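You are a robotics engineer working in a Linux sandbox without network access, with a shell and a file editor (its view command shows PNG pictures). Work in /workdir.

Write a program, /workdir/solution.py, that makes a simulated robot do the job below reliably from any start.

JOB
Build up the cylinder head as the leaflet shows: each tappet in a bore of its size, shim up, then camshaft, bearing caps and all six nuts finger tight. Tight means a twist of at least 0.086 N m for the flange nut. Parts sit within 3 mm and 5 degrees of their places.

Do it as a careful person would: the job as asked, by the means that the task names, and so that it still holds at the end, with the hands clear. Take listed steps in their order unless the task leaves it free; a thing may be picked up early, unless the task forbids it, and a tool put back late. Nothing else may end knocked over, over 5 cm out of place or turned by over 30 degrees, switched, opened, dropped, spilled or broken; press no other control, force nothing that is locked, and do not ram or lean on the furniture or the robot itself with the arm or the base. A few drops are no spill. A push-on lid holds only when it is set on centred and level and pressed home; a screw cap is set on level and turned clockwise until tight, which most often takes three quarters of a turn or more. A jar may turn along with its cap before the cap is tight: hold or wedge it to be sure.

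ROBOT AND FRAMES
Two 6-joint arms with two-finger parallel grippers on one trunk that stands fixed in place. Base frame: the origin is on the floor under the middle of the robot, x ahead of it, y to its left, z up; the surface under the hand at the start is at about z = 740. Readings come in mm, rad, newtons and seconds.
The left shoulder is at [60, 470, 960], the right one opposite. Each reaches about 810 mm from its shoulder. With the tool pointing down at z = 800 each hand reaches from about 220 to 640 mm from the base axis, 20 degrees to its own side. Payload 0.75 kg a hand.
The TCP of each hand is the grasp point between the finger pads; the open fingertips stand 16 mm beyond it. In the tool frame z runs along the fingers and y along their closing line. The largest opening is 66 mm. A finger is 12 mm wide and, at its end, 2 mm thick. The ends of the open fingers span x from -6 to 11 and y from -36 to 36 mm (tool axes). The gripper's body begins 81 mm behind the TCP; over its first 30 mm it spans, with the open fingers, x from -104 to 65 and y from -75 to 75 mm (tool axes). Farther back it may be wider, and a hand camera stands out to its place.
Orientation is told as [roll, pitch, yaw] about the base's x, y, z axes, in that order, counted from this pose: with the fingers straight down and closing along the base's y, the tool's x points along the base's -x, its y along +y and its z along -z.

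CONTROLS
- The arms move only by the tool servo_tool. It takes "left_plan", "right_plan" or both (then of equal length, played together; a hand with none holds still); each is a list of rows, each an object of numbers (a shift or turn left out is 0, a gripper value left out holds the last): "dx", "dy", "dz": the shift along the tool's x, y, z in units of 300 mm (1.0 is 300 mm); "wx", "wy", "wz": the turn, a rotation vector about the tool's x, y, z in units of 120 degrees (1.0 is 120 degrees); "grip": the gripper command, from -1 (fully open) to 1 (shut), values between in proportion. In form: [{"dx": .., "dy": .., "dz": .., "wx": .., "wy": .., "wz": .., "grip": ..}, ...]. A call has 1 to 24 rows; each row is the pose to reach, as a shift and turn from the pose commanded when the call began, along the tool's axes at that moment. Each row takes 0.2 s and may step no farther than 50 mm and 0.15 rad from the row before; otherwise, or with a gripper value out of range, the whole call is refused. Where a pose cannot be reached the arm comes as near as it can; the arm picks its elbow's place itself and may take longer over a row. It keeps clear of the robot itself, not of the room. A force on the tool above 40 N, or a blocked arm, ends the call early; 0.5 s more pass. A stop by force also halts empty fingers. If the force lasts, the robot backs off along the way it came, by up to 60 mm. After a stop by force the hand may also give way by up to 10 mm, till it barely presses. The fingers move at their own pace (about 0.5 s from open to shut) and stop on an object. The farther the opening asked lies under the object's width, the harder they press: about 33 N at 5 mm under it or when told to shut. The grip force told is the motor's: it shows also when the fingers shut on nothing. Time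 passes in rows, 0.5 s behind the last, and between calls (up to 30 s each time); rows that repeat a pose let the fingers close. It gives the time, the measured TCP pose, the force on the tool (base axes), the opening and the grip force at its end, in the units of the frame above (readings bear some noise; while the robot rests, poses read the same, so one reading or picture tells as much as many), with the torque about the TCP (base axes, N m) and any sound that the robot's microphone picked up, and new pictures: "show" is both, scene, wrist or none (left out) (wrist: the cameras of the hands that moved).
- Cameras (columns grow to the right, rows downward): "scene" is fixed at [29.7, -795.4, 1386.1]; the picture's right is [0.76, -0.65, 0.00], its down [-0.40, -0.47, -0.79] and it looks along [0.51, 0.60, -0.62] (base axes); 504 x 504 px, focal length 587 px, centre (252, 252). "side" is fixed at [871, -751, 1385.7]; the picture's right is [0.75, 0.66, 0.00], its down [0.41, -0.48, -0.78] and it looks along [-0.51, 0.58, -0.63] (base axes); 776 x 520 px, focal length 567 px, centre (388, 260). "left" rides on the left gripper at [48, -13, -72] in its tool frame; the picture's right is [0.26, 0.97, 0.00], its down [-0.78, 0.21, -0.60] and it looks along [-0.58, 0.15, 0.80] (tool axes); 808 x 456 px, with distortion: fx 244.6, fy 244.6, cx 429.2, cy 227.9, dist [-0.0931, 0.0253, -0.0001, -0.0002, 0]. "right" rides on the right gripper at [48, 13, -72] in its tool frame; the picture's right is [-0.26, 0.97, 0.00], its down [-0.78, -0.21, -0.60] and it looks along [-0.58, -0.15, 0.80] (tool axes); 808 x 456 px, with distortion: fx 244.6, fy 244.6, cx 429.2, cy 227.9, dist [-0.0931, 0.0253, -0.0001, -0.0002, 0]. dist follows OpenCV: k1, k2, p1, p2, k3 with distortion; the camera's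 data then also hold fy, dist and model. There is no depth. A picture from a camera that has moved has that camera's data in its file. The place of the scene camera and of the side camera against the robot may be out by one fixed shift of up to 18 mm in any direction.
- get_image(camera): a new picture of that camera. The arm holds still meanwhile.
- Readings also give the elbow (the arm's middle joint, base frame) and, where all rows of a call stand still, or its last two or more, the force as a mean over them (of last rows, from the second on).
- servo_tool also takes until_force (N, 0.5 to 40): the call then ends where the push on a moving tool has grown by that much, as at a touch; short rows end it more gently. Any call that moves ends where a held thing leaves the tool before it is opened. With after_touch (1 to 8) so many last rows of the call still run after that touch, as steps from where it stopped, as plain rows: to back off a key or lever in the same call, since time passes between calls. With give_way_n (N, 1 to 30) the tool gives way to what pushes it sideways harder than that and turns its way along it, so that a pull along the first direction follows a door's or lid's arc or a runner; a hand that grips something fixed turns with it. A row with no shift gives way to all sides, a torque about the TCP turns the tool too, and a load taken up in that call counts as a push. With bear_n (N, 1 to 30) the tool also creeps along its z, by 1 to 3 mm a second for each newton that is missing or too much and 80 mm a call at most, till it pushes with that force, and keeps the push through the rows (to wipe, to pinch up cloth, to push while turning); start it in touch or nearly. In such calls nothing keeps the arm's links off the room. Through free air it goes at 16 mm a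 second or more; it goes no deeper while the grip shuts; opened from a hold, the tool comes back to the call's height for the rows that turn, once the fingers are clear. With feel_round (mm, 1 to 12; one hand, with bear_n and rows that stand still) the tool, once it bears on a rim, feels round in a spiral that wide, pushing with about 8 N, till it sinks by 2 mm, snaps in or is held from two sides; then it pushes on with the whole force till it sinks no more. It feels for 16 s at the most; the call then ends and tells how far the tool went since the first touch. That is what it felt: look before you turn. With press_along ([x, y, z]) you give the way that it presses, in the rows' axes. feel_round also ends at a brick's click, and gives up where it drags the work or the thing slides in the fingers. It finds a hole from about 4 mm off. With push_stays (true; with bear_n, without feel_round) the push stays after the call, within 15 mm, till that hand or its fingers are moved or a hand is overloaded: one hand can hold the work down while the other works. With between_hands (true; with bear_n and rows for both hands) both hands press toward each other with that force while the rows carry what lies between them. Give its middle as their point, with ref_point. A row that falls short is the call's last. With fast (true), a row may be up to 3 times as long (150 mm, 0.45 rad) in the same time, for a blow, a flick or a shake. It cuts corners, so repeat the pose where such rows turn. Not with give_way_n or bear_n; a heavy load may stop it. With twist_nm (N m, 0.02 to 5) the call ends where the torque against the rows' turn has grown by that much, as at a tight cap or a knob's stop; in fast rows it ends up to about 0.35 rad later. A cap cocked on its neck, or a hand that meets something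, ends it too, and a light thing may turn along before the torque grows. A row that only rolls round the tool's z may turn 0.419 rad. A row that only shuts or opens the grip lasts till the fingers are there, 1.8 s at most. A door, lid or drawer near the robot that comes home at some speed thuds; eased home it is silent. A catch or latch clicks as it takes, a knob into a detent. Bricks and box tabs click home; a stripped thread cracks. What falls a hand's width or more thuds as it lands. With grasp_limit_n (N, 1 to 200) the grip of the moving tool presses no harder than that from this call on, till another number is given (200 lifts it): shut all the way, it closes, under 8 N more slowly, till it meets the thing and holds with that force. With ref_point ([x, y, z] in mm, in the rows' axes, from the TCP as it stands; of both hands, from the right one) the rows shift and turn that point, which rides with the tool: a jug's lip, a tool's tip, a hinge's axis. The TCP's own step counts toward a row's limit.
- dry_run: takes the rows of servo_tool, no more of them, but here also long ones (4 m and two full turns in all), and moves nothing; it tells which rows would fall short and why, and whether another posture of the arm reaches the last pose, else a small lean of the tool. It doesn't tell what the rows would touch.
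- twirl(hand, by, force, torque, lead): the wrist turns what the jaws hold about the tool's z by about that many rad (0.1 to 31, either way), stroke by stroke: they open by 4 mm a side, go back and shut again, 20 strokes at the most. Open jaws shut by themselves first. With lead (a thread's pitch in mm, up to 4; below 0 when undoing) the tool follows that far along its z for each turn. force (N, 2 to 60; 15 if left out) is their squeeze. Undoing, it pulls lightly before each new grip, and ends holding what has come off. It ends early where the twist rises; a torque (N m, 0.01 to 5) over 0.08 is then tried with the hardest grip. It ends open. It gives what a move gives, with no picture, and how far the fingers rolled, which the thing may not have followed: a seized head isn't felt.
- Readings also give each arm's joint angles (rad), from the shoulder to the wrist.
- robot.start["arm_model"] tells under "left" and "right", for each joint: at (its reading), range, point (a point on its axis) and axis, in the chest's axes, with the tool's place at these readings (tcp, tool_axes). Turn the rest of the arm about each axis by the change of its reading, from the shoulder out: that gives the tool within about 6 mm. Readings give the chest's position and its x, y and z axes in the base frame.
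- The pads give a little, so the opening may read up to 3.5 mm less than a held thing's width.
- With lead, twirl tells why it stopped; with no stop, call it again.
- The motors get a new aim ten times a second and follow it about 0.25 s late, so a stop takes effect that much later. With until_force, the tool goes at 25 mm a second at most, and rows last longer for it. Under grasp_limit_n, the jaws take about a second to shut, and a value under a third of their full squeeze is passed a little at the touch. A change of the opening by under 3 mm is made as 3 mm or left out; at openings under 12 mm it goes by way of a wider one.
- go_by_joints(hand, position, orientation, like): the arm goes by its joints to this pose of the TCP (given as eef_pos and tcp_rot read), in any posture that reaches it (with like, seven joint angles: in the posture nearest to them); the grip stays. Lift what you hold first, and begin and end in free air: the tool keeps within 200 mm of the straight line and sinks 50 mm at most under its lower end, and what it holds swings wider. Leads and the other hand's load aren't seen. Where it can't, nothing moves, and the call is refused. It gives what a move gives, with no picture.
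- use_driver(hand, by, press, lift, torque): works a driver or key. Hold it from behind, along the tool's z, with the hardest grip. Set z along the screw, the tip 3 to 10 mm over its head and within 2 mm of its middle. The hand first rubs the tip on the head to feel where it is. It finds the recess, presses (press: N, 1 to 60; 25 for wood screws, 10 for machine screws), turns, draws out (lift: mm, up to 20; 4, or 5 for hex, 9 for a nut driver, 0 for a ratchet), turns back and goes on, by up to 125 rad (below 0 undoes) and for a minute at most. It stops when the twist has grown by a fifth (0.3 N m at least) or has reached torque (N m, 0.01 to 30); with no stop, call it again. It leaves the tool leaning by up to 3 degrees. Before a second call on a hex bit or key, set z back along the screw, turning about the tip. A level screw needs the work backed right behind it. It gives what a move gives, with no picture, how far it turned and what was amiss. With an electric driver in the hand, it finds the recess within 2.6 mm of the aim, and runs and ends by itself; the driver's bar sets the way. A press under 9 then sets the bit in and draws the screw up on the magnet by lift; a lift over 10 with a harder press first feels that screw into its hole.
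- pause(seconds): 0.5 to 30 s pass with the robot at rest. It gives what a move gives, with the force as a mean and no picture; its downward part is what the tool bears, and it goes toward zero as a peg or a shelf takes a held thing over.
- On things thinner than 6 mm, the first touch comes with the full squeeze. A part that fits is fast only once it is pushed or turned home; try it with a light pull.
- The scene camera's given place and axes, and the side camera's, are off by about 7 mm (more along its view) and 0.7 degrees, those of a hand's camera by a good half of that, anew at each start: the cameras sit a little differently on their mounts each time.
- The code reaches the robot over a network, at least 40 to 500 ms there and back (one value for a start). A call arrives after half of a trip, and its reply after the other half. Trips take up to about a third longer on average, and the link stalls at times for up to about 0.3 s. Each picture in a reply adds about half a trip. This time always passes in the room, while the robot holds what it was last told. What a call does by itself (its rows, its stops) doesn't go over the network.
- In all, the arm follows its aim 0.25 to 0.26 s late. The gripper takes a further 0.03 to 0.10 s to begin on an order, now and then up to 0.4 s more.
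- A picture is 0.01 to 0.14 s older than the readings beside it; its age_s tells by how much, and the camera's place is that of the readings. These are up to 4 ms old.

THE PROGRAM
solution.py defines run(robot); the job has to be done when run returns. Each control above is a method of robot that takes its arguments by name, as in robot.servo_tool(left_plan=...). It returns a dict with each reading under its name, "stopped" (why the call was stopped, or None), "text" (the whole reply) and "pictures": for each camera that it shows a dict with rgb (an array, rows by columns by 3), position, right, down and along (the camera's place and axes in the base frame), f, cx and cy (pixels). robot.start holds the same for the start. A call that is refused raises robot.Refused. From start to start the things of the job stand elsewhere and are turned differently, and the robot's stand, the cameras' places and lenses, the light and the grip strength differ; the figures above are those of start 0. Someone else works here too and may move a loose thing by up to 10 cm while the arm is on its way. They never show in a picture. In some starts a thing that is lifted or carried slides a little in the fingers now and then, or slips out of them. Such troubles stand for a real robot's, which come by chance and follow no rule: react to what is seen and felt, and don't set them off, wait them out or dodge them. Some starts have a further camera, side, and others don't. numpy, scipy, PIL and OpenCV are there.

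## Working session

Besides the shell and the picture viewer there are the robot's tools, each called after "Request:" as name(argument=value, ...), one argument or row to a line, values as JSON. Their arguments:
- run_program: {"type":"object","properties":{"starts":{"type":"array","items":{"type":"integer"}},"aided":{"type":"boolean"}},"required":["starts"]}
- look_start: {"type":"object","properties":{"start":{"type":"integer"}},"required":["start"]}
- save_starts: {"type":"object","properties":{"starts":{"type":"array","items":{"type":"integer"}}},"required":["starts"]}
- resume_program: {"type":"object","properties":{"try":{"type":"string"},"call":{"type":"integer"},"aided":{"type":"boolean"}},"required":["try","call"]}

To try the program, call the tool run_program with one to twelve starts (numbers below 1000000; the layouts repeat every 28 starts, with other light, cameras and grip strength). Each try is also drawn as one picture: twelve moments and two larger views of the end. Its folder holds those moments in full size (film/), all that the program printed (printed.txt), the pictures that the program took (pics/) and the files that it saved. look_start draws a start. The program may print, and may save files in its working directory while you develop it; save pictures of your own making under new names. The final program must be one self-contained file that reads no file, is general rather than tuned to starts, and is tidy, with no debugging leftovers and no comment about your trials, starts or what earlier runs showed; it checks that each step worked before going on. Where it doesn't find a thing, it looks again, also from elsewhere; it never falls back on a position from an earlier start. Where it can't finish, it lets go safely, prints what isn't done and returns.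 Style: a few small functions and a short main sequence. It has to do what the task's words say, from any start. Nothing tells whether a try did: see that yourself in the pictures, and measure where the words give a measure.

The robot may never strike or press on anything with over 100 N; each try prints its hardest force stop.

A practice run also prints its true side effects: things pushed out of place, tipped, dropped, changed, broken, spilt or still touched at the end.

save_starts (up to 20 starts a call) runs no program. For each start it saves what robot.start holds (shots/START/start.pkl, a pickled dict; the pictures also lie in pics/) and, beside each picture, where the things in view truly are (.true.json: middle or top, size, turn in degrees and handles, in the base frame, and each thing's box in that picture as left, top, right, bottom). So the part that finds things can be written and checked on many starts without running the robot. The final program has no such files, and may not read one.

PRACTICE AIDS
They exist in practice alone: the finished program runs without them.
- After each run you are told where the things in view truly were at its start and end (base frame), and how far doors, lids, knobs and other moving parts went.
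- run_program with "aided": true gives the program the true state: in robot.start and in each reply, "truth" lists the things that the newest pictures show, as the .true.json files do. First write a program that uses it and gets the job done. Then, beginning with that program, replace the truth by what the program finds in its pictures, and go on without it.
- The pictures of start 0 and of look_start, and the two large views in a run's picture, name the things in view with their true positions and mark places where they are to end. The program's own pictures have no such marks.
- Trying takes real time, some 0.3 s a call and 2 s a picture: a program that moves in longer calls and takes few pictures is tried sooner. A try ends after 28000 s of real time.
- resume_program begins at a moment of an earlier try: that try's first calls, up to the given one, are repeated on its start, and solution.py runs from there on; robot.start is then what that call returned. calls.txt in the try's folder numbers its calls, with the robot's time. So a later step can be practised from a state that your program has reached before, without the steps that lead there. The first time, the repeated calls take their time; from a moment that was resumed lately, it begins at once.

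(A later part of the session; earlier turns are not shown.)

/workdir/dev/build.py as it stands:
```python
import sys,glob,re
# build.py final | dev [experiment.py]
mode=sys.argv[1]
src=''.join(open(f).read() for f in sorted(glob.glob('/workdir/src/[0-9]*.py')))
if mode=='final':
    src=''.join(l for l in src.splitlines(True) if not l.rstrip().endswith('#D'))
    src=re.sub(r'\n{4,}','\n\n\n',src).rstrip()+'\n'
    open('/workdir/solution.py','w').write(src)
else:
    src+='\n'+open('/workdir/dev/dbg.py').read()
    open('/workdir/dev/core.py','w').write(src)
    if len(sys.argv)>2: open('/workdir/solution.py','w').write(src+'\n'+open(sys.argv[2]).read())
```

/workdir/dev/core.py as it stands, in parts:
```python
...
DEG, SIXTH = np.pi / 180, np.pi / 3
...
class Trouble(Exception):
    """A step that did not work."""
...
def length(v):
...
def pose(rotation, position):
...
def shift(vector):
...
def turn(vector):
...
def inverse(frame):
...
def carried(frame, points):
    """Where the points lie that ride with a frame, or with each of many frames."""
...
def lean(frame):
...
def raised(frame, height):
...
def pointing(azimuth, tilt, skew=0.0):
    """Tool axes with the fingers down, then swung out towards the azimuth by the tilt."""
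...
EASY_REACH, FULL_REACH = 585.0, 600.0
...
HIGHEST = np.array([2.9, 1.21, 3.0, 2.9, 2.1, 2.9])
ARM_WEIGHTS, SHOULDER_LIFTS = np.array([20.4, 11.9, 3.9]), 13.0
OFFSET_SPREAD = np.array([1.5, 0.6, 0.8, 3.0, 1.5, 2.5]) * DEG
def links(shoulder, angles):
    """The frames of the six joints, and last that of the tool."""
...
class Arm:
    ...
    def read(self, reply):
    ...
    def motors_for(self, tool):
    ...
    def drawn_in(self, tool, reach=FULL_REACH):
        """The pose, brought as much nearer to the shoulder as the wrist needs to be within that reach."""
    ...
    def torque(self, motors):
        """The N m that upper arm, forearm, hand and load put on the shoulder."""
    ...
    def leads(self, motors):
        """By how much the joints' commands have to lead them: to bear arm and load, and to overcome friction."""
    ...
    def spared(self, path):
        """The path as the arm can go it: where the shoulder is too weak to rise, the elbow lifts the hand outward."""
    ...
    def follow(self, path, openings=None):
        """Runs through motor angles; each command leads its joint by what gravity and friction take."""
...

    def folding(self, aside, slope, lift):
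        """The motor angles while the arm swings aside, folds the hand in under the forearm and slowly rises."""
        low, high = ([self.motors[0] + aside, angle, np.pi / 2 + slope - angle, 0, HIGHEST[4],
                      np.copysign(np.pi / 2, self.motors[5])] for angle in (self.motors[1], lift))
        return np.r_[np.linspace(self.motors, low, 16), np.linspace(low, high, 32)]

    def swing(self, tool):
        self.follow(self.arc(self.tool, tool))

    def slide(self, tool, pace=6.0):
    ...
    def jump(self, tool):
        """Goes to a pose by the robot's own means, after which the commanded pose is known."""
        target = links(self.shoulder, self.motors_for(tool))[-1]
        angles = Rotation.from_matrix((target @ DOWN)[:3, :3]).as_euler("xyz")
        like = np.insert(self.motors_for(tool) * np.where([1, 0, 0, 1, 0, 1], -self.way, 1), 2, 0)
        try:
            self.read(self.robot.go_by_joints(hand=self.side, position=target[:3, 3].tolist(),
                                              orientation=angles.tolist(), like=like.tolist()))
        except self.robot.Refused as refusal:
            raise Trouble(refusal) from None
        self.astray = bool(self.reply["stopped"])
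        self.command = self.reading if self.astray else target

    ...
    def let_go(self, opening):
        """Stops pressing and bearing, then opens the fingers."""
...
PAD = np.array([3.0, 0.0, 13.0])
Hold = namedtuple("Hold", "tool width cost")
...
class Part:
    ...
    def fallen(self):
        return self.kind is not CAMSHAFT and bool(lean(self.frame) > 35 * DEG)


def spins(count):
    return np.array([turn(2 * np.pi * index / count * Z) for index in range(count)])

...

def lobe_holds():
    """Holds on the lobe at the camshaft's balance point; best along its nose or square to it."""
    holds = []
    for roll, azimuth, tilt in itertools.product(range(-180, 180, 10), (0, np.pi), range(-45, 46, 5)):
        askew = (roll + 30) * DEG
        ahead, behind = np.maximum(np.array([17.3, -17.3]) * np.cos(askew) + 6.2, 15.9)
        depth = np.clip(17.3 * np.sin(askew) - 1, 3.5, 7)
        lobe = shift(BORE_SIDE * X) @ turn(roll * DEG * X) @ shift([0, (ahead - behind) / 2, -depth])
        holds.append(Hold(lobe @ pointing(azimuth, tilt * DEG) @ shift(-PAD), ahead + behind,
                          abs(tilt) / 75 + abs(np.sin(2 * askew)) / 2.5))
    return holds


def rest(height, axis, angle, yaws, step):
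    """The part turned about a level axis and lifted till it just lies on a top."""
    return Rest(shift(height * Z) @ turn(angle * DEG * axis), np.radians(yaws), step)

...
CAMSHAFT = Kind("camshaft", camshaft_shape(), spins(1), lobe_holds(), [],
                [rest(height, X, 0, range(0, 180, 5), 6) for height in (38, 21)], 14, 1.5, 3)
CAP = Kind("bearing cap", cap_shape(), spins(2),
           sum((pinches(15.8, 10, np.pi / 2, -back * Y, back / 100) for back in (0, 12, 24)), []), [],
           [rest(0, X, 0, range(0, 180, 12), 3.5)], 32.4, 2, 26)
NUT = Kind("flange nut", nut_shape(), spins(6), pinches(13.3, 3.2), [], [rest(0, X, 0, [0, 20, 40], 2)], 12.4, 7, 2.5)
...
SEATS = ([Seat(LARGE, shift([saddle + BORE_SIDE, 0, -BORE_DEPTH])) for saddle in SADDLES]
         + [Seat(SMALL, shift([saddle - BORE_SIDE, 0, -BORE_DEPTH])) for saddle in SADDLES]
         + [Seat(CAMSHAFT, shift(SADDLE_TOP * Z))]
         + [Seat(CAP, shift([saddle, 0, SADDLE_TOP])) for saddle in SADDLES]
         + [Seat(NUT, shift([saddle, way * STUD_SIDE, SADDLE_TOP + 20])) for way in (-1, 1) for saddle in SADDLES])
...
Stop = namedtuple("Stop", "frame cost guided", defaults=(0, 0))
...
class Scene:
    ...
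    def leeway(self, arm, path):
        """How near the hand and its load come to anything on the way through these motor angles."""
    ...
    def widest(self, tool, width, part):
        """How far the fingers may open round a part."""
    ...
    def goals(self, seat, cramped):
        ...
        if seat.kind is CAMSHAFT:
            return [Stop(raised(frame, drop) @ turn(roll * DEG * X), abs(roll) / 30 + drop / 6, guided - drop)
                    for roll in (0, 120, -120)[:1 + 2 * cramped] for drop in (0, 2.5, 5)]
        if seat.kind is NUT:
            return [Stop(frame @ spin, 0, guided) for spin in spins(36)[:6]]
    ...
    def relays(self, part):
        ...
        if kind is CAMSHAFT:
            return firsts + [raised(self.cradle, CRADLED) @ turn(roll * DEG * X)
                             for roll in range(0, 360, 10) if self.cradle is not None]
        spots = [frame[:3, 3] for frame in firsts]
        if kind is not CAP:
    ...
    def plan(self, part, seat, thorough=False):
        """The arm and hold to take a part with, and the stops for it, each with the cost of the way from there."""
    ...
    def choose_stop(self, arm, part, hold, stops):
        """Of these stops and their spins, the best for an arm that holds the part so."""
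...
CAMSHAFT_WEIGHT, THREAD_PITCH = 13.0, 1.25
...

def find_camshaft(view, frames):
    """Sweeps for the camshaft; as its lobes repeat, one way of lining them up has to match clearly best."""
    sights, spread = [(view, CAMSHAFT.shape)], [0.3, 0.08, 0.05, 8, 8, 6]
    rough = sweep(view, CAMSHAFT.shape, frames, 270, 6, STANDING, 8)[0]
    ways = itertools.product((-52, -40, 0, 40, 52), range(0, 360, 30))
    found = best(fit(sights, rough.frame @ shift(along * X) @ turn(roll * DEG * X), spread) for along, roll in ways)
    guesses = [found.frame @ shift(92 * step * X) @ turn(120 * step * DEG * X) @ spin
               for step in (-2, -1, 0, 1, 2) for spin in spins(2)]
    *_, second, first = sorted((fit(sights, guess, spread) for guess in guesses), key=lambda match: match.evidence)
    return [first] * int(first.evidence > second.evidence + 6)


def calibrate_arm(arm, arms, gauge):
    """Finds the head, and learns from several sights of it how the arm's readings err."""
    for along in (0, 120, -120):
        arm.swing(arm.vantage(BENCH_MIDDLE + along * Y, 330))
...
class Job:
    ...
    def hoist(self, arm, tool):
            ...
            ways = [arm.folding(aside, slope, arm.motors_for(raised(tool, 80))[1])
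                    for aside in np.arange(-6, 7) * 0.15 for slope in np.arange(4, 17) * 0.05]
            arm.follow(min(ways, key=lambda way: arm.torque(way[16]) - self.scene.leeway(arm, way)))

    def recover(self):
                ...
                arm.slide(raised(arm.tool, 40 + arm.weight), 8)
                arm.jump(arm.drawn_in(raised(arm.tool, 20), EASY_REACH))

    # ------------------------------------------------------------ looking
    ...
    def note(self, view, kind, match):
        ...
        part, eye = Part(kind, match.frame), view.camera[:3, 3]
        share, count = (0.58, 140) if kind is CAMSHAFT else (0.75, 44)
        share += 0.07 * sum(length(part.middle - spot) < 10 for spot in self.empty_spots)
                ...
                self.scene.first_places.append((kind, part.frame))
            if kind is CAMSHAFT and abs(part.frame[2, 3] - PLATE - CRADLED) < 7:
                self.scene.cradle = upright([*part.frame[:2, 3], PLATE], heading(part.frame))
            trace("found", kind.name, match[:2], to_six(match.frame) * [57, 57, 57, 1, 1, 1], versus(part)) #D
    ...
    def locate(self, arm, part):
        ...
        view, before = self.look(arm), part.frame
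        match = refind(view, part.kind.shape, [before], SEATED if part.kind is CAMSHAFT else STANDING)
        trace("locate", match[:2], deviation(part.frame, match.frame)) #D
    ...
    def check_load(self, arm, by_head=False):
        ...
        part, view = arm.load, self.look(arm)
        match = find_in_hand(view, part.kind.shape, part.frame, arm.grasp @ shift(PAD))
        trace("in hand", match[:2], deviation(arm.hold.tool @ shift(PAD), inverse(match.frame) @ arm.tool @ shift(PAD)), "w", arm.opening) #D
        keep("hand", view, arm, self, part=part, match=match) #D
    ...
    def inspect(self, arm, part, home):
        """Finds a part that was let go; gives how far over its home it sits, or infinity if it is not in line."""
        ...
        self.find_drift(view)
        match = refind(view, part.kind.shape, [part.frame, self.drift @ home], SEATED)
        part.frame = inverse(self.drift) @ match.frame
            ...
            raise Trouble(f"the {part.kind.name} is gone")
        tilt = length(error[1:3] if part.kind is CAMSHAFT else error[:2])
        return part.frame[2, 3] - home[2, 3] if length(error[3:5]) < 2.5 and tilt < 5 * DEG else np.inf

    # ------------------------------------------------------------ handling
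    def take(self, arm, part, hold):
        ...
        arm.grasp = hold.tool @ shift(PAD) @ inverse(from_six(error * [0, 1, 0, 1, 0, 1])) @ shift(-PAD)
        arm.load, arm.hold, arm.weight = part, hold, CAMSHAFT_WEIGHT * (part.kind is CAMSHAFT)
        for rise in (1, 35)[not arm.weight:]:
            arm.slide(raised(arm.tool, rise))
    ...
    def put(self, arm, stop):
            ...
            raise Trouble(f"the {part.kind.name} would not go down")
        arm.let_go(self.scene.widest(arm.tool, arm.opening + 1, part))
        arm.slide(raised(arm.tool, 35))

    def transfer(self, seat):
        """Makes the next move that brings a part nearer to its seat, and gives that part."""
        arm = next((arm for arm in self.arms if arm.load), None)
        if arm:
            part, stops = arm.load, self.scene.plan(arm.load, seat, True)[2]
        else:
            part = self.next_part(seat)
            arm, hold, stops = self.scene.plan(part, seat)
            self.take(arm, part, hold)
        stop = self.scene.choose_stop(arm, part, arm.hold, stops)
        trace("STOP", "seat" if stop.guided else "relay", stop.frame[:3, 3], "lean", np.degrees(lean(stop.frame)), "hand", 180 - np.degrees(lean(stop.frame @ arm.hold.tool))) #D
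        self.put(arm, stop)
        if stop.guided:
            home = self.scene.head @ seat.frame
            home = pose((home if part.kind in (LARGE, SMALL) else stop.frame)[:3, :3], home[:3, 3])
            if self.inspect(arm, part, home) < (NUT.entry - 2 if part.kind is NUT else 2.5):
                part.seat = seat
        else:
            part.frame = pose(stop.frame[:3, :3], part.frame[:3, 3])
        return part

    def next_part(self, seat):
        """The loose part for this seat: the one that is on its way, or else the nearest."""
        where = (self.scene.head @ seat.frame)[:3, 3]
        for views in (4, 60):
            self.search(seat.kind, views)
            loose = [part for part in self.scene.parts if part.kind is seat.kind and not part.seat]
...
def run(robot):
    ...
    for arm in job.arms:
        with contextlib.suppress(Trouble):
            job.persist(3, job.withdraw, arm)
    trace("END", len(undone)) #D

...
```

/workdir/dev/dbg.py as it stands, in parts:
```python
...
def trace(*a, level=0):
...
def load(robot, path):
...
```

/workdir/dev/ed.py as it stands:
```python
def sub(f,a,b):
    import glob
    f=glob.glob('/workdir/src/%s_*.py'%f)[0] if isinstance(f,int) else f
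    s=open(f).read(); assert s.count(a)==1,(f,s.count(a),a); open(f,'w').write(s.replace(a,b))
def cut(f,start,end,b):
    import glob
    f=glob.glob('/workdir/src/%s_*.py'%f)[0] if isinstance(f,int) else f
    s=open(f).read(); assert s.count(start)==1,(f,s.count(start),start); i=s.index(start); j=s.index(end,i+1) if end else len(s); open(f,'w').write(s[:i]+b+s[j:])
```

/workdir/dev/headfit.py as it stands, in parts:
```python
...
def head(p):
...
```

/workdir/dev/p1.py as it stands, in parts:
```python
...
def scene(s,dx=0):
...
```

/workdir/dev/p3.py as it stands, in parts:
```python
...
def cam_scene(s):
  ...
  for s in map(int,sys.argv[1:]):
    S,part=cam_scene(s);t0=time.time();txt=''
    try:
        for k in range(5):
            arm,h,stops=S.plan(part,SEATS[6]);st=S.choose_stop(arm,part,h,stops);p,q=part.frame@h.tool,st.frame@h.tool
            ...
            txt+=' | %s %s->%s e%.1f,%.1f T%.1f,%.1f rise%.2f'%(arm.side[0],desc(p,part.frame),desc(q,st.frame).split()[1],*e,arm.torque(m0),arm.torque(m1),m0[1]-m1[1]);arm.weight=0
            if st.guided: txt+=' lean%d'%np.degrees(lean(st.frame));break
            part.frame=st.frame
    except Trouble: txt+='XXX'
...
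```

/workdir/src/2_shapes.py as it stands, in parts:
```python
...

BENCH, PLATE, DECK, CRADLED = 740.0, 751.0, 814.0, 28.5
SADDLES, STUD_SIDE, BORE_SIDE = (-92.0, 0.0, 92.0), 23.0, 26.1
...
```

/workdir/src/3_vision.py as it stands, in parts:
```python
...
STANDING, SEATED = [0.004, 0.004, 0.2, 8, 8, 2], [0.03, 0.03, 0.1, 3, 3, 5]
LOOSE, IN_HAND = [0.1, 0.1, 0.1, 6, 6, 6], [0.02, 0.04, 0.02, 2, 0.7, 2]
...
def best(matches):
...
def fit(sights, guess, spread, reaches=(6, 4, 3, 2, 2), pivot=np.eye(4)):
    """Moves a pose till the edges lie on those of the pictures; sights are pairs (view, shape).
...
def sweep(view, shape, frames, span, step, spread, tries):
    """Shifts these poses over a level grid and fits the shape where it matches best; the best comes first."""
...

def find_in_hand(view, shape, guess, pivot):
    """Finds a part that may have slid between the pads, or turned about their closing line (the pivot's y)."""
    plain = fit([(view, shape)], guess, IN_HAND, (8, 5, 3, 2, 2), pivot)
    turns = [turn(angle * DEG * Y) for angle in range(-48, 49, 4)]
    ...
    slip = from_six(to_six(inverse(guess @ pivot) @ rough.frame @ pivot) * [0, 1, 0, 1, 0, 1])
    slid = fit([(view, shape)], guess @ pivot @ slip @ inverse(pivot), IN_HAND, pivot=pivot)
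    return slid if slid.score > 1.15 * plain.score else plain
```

```bash
cd /workdir/dev; cat > ../tmp/e1.py <<'EOF'
from ed import *
cut(7,'def find_camshaft','def calibrate_arm','''def find_camshaft(view, frames):
    """Sweeps for the camshaft; as its lobes repeat, one way of lining them up has to match clearly best."""
    shifts = [shift(along * X) for along in (-52, -40, -12, 0, 12, 40, 52)]
    turns = [turn(roll * DEG * X) for roll in range(0, 360, 20)]
    repeats = [shift(92 * step * X) @ turn(120 * step * DEG * X) @ spin for step in (-1, 0, 1) for spin in spins(2)]
    first = sweep(view, CAMSHAFT.shape, frames, 270, 6, STANDING, 12)[0]
    for moves in (shifts, turns, repeats, turns, repeats):
        if first.count < 55:
            return []
        matches = [fit([(view, CAMSHAFT.shape)], first.frame @ move, [0.3, 0.1, 0.1, 8, 8, 8]) for move in moves]
        *_, second, first = sorted(matches, key=lambda match: match.evidence)
    return [first] if first.evidence > second.evidence + 6 else []


''')
sub(5,'range(0, 180, 5), 6) for height','range(0, 180, 4), 6) for height')
sub(7,'(0.58, 140) if kind','(0.53, 140) if kind')
cut(5,'def lobe_holds','def rest(','''def lobe_holds():
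    """Holds on the lobe at the camshaft's balance point; with its nose slanting away from the hand it would slip."""
    holds = []
    for roll, azimuth, tilt in itertools.product(range(-180, 180, 10), (0, np.pi), range(-35, 36, 5)):
        askew = (roll + 30) * DEG
        ahead, behind = np.maximum(np.array([16.3, -16.3]) * np.cos(askew) + 7, 16.4)
        depth = np.clip(16.3 * np.sin(askew) + 2, 3.5, 7)
        lobe = shift(BORE_SIDE * X) @ turn(roll * DEG * X) @ shift([0, (ahead - behind) / 2, -depth])
        if not 0.4 < np.sin(askew) < 0.7:
            holds.append(Hold(lobe @ pointing(azimuth, tilt * DEG) @ shift(-PAD), ahead + behind,
                              abs(tilt) / 75 + abs(np.sin(2 * askew)) / 2.5))
    return holds


''')
sub(5,'for height in (38, 21)], 14, 1.5, 3)','for height in (38, 21)], 14, 1.5, 10)')
sub(6,'''            return [Stop(raised(frame, drop) @ turn(roll * DEG * X), abs(roll) / 30 + drop / 6, guided - drop)
                    for roll in (0, 120, -120)[:1 + 2 * cramped] for drop in (0, 2.5, 5)]
''','''            ways = [(0, 0), (0, 2.5)] + [(roll, 5) for roll in range(-180, 180, 10) if cramped]
            return [Stop(raised(frame, drop) @ turn(roll * DEG * X), 1.5 * bool(roll) + abs(roll) / 25 + drop / 6,
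                         guided - drop) for roll, drop in ways]
''')
sub(6,'''            return firsts + [raised(self.cradle, CRADLED) @ turn(roll * DEG * X)
                             for roll in range(0, 360, 10) if self.cradle is not None]
''','''            return firsts
''')
sub(2,'BENCH, PLATE, DECK, CRADLED = 740.0, 751.0, 814.0, 28.5','BENCH, PLATE, DECK = 740.0, 751.0, 814.0')
sub(7,'''            if kind is CAMSHAFT and abs(part.frame[2, 3] - PLATE - CRADLED) < 7:
''','''            if kind is CAMSHAFT and self.scene.cradle is None and abs(part.frame[2, 3] - PLATE - 28) < 7:
''')
sub(4,'np.array([20.4, 11.9, 3.9]), 13.0','np.array([20.4, 11.9, 3.9]), 12.2')
cut(4,'    def folding(self','    def swing(self','''    def folding(self, aside, slope, lift):
        """The motor angles while the arm swings aside, folds the hand in under the forearm and slowly rises."""
        waist, roll = self.motors[0] + aside, np.copysign(np.pi / 2, self.motors[5])
        swung = [waist, *self.motors[1:5], roll]
        low, high = ([waist, angle, np.pi / 2 + slope - angle, 0, HIGHEST[4], roll] for angle in (self.motors[1], lift))
        return np.r_[np.linspace(self.motors, swung, 16), np.linspace(swung, low, 12), np.linspace(low, high, 32)]

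''')
sub(7,'''            arm.follow(min(ways, key=lambda way: arm.torque(way[16]) - self.scene.leeway(arm, way)))
''','''            ways = [way for way in ways if self.scene.leeway(arm, way) > 10]
            if not ways:
                raise Trouble(f"no room to lift the {arm.load.kind.name}")
            arm.follow(min(ways, key=lambda way: arm.torque(way[-32])))
''')
sub(7,'np.arange(4, 17) * 0.05]','np.arange(8, 16) * 0.05]')
sub(7,'''                arm.jump(arm.drawn_in(raised(arm.tool, 20), EASY_REACH))
''','''                with contextlib.suppress(Trouble):
                    arm.jump(arm.drawn_in(arm.tool, EASY_REACH))
''')
sub(4,'''        target = links(self.shoulder, self.motors_for(tool))[-1]
''','''        motors, = self.spared([self.motors_for(tool)])
        target = links(self.shoulder, motors + self.leads(motors)[0])[-1]
''')
sub(4,'np.insert(self.motors_for(tool) * np.where','np.insert(motors * np.where')
sub(7,'[before], SEATED if part.kind is CAMSHAFT else STANDING)','[before], part.spread(STANDING))')
sub(7,'self.drift @ home], SEATED)','self.drift @ home], part.spread(SEATED))')
sub(7,'part.frame, arm.grasp @ shift(PAD))\n','part.frame, part.spread(IN_HAND), arm.grasp @ shift(PAD))\n')
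sub(3,'def find_in_hand(view, shape, guess, pivot)','def find_in_hand(view, shape, guess, spread, pivot)')
sub(3,'guess, IN_HAND, (8','guess, spread, (8')
sub(3,'inverse(pivot), IN_HAND, pivot','inverse(pivot), spread, pivot')
sub(5,'''bool(lean(self.frame) > 35 * DEG)
''','''bool(lean(self.frame) > 35 * DEG)

    def spread(self, usual):
        return LOOSE if self.kind is CAMSHAFT else usual
''')
sub(7,'''        tilt = length(error[1:3] if part.kind is CAMSHAFT else error[:2])
        return part.frame[2, 3] - home[2, 3] if length(error[3:5]) < 2.5 and tilt < 5 * DEG else np.inf
''','''        in_line = length(error[3:5]) < 2.5 and length(error[:2]) < (4 if part.kind is CAMSHAFT else 5) * DEG
        return error[5] if in_line else np.inf
''')
sub(7,'''        arm.load, arm.hold, arm.weight = part, hold, CAMSHAFT_WEIGHT * (part.kind is CAMSHAFT)
        for rise''','''        arm.load, arm.hold = part, hold

    def lift(self, arm):
        arm.weight = CAMSHAFT_WEIGHT * (arm.load.kind is CAMSHAFT)
        for rise''')
sub(7,'''        arm.let_go(self.scene.widest(arm.tool, arm.opening + 1, part))
        arm.slide(raised(arm.tool, 35))
''','''        self.release(arm)

    def roll(self, arm, stop):
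        """Turns the camshaft where it lies in its saddles."""
        axis = [*arm.load.frame[:2, 3], stop.frame[2, 3] - CAMSHAFT.aim]
        arm.slide(pose(stop.frame[:3, :3], axis) @ arm.grasp)
        self.release(arm)

    def release(self, arm):
        arm.let_go(self.scene.widest(arm.tool, arm.opening + 1, arm.load))
        arm.slide(raised(arm.tool, 35))
''')
cut(7,'    def transfer(self, seat):','    def next_part','''    def transfer(self, seat):
        """Makes the next move that brings a part nearer to its seat, and gives that part."""
        home, move = self.scene.head @ seat.frame, self.put
        arm = next((arm for arm in self.arms if arm.load), None)
        if arm:
            part, stops = arm.load, self.scene.plan(arm.load, seat, True)[2]
        else:
            part = self.next_part(seat)
            arm, hold, stops = self.scene.plan(part, seat)
            if part.kind is CAMSHAFT and np.all(np.abs(carried(inverse(home), part.frame[:3, 3])) < [2.5, 5, 8]):
                move = self.roll
            self.take(arm, part, hold)
            if move == self.put:
                self.lift(arm)
        stop = self.scene.choose_stop(arm, part, arm.hold, stops)
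        trace("STOP", move.__name__, "seat" if stop.guided else "relay", stop.frame[:3, 3], "lean", np.degrees(lean(stop.frame)), "hand", 180 - np.degrees(lean(stop.frame @ arm.hold.tool))) #D
        move(arm, stop)
        if stop.guided:
            home = pose((stop.frame if part.kind in (CAP, NUT) else home)[:3, :3], home[:3, 3])
            if self.inspect(arm, part, home) < (NUT.entry - 2 if part.kind is NUT else 2.5):
                part.seat = seat
        else:
            part.frame = pose(stop.frame[:3, :3], part.frame[:3, 3])
        return part

''')
EOF
./py ../tmp/e1.py; python3 build.py dev; python3 - <<'EOF'
s=open('p3.py').read()
s=s.replace("if st.guided: txt+=' lean%d'%np.degrees(lean(st.frame));break\n            part.frame=st.frame","txt+=' lean%d'%round(np.degrees(lean(st.frame)))\n            if lean(st.frame)<.01: break\n            part.frame=raised(st.frame,-4)")
s=s.replace("    S,part=cam_scene(s);t0","    S,part=cam_scene(s)\n    if 'R' in os.environ: part.frame=S.head@SEATS[6].frame@turn(float(os.environ['R'])*DEG*X)\n    t0")
open('p3.py','w').write(s)
EOF
(./py p3.py 1 4 2 9 19 22 24 26 > ../tmp/a.txt & (./py p3.py 5 10 12 23; R=7 ./py p3.py 0 23 25; R=-7 ./py p3.py 23 25) > ../tmp/b.txt; wait; cat ../tmp/a.txt ../tmp/b.txt)
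```

```text
1 [ 400. -110.]  | r t5 r4->r50 e0.7,0.1 T16.8,13.1 rise0.58 lean80 | r t0 r-10->r40 e0.1,0.1 T15.2,13.5 rise0.34 lean30 | r t0 r-10->r20 e0.1,0.0 T15.2,14.0 rise0.28 lean0 30s
4 [451. -10.]  | r t10 r13->r10 e0.0,0.5 T13.4,17.5 rise-0.25 lean30 | l t-30 r10->r-20 e0.1,0.7 T15.9,16.6 rise-0.22 lean0 24s
2 [450. -60.]  | r t10 r-20->r0 e0.0,0.2 T14.3,16.6 rise-0.08 lean20 | l t-35 r0->r-20 e0.2,1.4 T17.2,17.7 rise-0.21 lean0 23s
9 [ 450. -110.]  | r t15 r-20->r-20 e0.0,0.5 T13.3,16.0 rise-0.23 lean0 12s
19 [451. -63.]  | r t10 r-20->r0 e0.0,0.2 T14.0,16.5 rise-0.09 lean20 | l t-35 r0->r-20 e0.3,2.2 T17.3,17.8 rise-0.21 lean0 23s
22 [ 450. -110.]  | r t15 r-20->r-20 e0.0,0.5 T12.6,16.0 rise-0.26 lean0 12s
24 [ 450. -160.]  | r t10 r-20->r-20 e0.0,0.1 T11.4,15.2 rise-0.28 lean0 3s
26 [450. -61.]  | r t10 r-20->r0 e0.0,0.2 T13.6,16.5 rise-0.13 lean20 | l t-35 r0->r-20 e0.2,1.5 T17.3,17.7 rise-0.21 lean0 24s
5 [ 500. -110.]  | r t5 r10->r10 e0.1,0.1 T12.7,16.3 rise-0.23 lean0 3s
10 [500.  40.]  | l t-10 r10->r10 e0.1,0.1 T13.6,16.5 rise-0.17 lean0 3s
12 [600. -10.]  | l t-15 r30->r30 e0.2,3.4 T15.5,18.9 rise-0.33 lean0 8s
23 [600. -61.]  | r t15 r30->r30 e0.7,0.9 T14.4,18.6 rise-0.34 lean0 8s
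0 [ 500. -160.]  | r t0 r13->r20 e0.0,0.0 T15.4,15.1 rise0.12 lean0 2s
23 [600. -61.]  | r t20 r23->r30 e1.6,0.9 T18.8,18.5 rise0.14 lean0 7s
25 [600. -11.]  | l t-25 r23->r30 e1.5,1.0 T18.9,18.7 rise0.14 lean0 7s
23 [600. -61.] XXX 7s
25 [600. -11.]  | l t-35 r17->r20 e2.3,0.8 T18.9,18.8 rise0.10 lean10 | l t-30 r20->r20 e3.7,1.0 T18.9,18.9 rise0.03 lean10 | l t-30 r20->r20 e3.7,1.0 T18.9,18.9 rise0.03 lean10 | l t-30 r20->r20 e3.7,1.0 T18.9,18.9 rise0.03 lean10 | l t-30 r20->r20 e3.7,1.0 T18.9,18.9 rise0.03 lean10 36s
```

```bash
cd /workdir && wc -l src/*.py && ls dev && cat dev/go.sh dev/build.py dev/y2.py dev/y3.py
```

```text
   94 src/1_geometry.py
  263 src/2_shapes.py
  169 src/3_vision.py
  327 src/4_arm.py
   95 src/5_parts.py
  141 src/6_plan.py
  393 src/7_job.py
 1482 total
__pycache__
base.py
br.sh
build.py
bundle.py
cal1.py
cal2.py
core.py
dbg.py
dt.sh
ed.py
f1.py
f2.py
f3.py
feas.py
fingerfit.py
geo.py
go.sh
headfit.py
kin.py
lab.py
layouts.py
m1.py
m10.py
m2.py
m3.py
m4.py
m5.py
m6.py
m7.py
m8.py
m9.py
mosaic.py
p1.py
p2.py
p3.py
p4.py
p5.py
py
sheet.py
tr.sh
vis.py
w1.py
w2.py
w3.py
w4.py
w5.py
x1.py
x2.py
x3.py
x4.py
x5.py
x6.py
x7.py
x8.py
x9.py
xarm.py
y1.py
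y2.py
y3.py
zoom.py
cd /workdir; cat dev/lab.py dev/$1 > tmp/exp.py; python3 dev/build.py dev tmp/exp.py; python3 -m py_compile solution.py && echo built
import sys,glob,re
# build.py final | dev [experiment.py]
mode=sys.argv[1]
src=''.join(open(f).read() for f in sorted(glob.glob('/workdir/src/[0-9]*.py')))
if mode=='final':
    src=''.join(l for l in src.splitlines(True) if not l.rstrip().endswith('#D'))
    src=re.sub(r'\n{4,}','\n\n\n',src).rstrip()+'\n'
    open('/workdir/solution.py','w').write(src)
else:
    src+='\n'+open('/workdir/dev/dbg.py').read()
    open('/workdir/dev/core.py','w').write(src)
    if len(sys.argv)>2: open('/workdir/solution.py','w').write(src+'\n'+open(sys.argv[2]).read())
_STATE.update(most=12,last=1700)
_STATE.update(most=5,last=330)
def run(robot):
    robot=Spy(robot);job=Job(robot);job.calibrate()
    for kind in (CAMSHAFT,CAP,NUT): job.search(kind,4)
    for seat in SEATS[:6]:
        p=Part(seat.kind,job.scene.head@seat.frame);p.seat=seat;job.scene.parts.append(p)
    save(job,'seat5')
    job.persist(5,job.fill,SEATS[6])
    trace('END')
```

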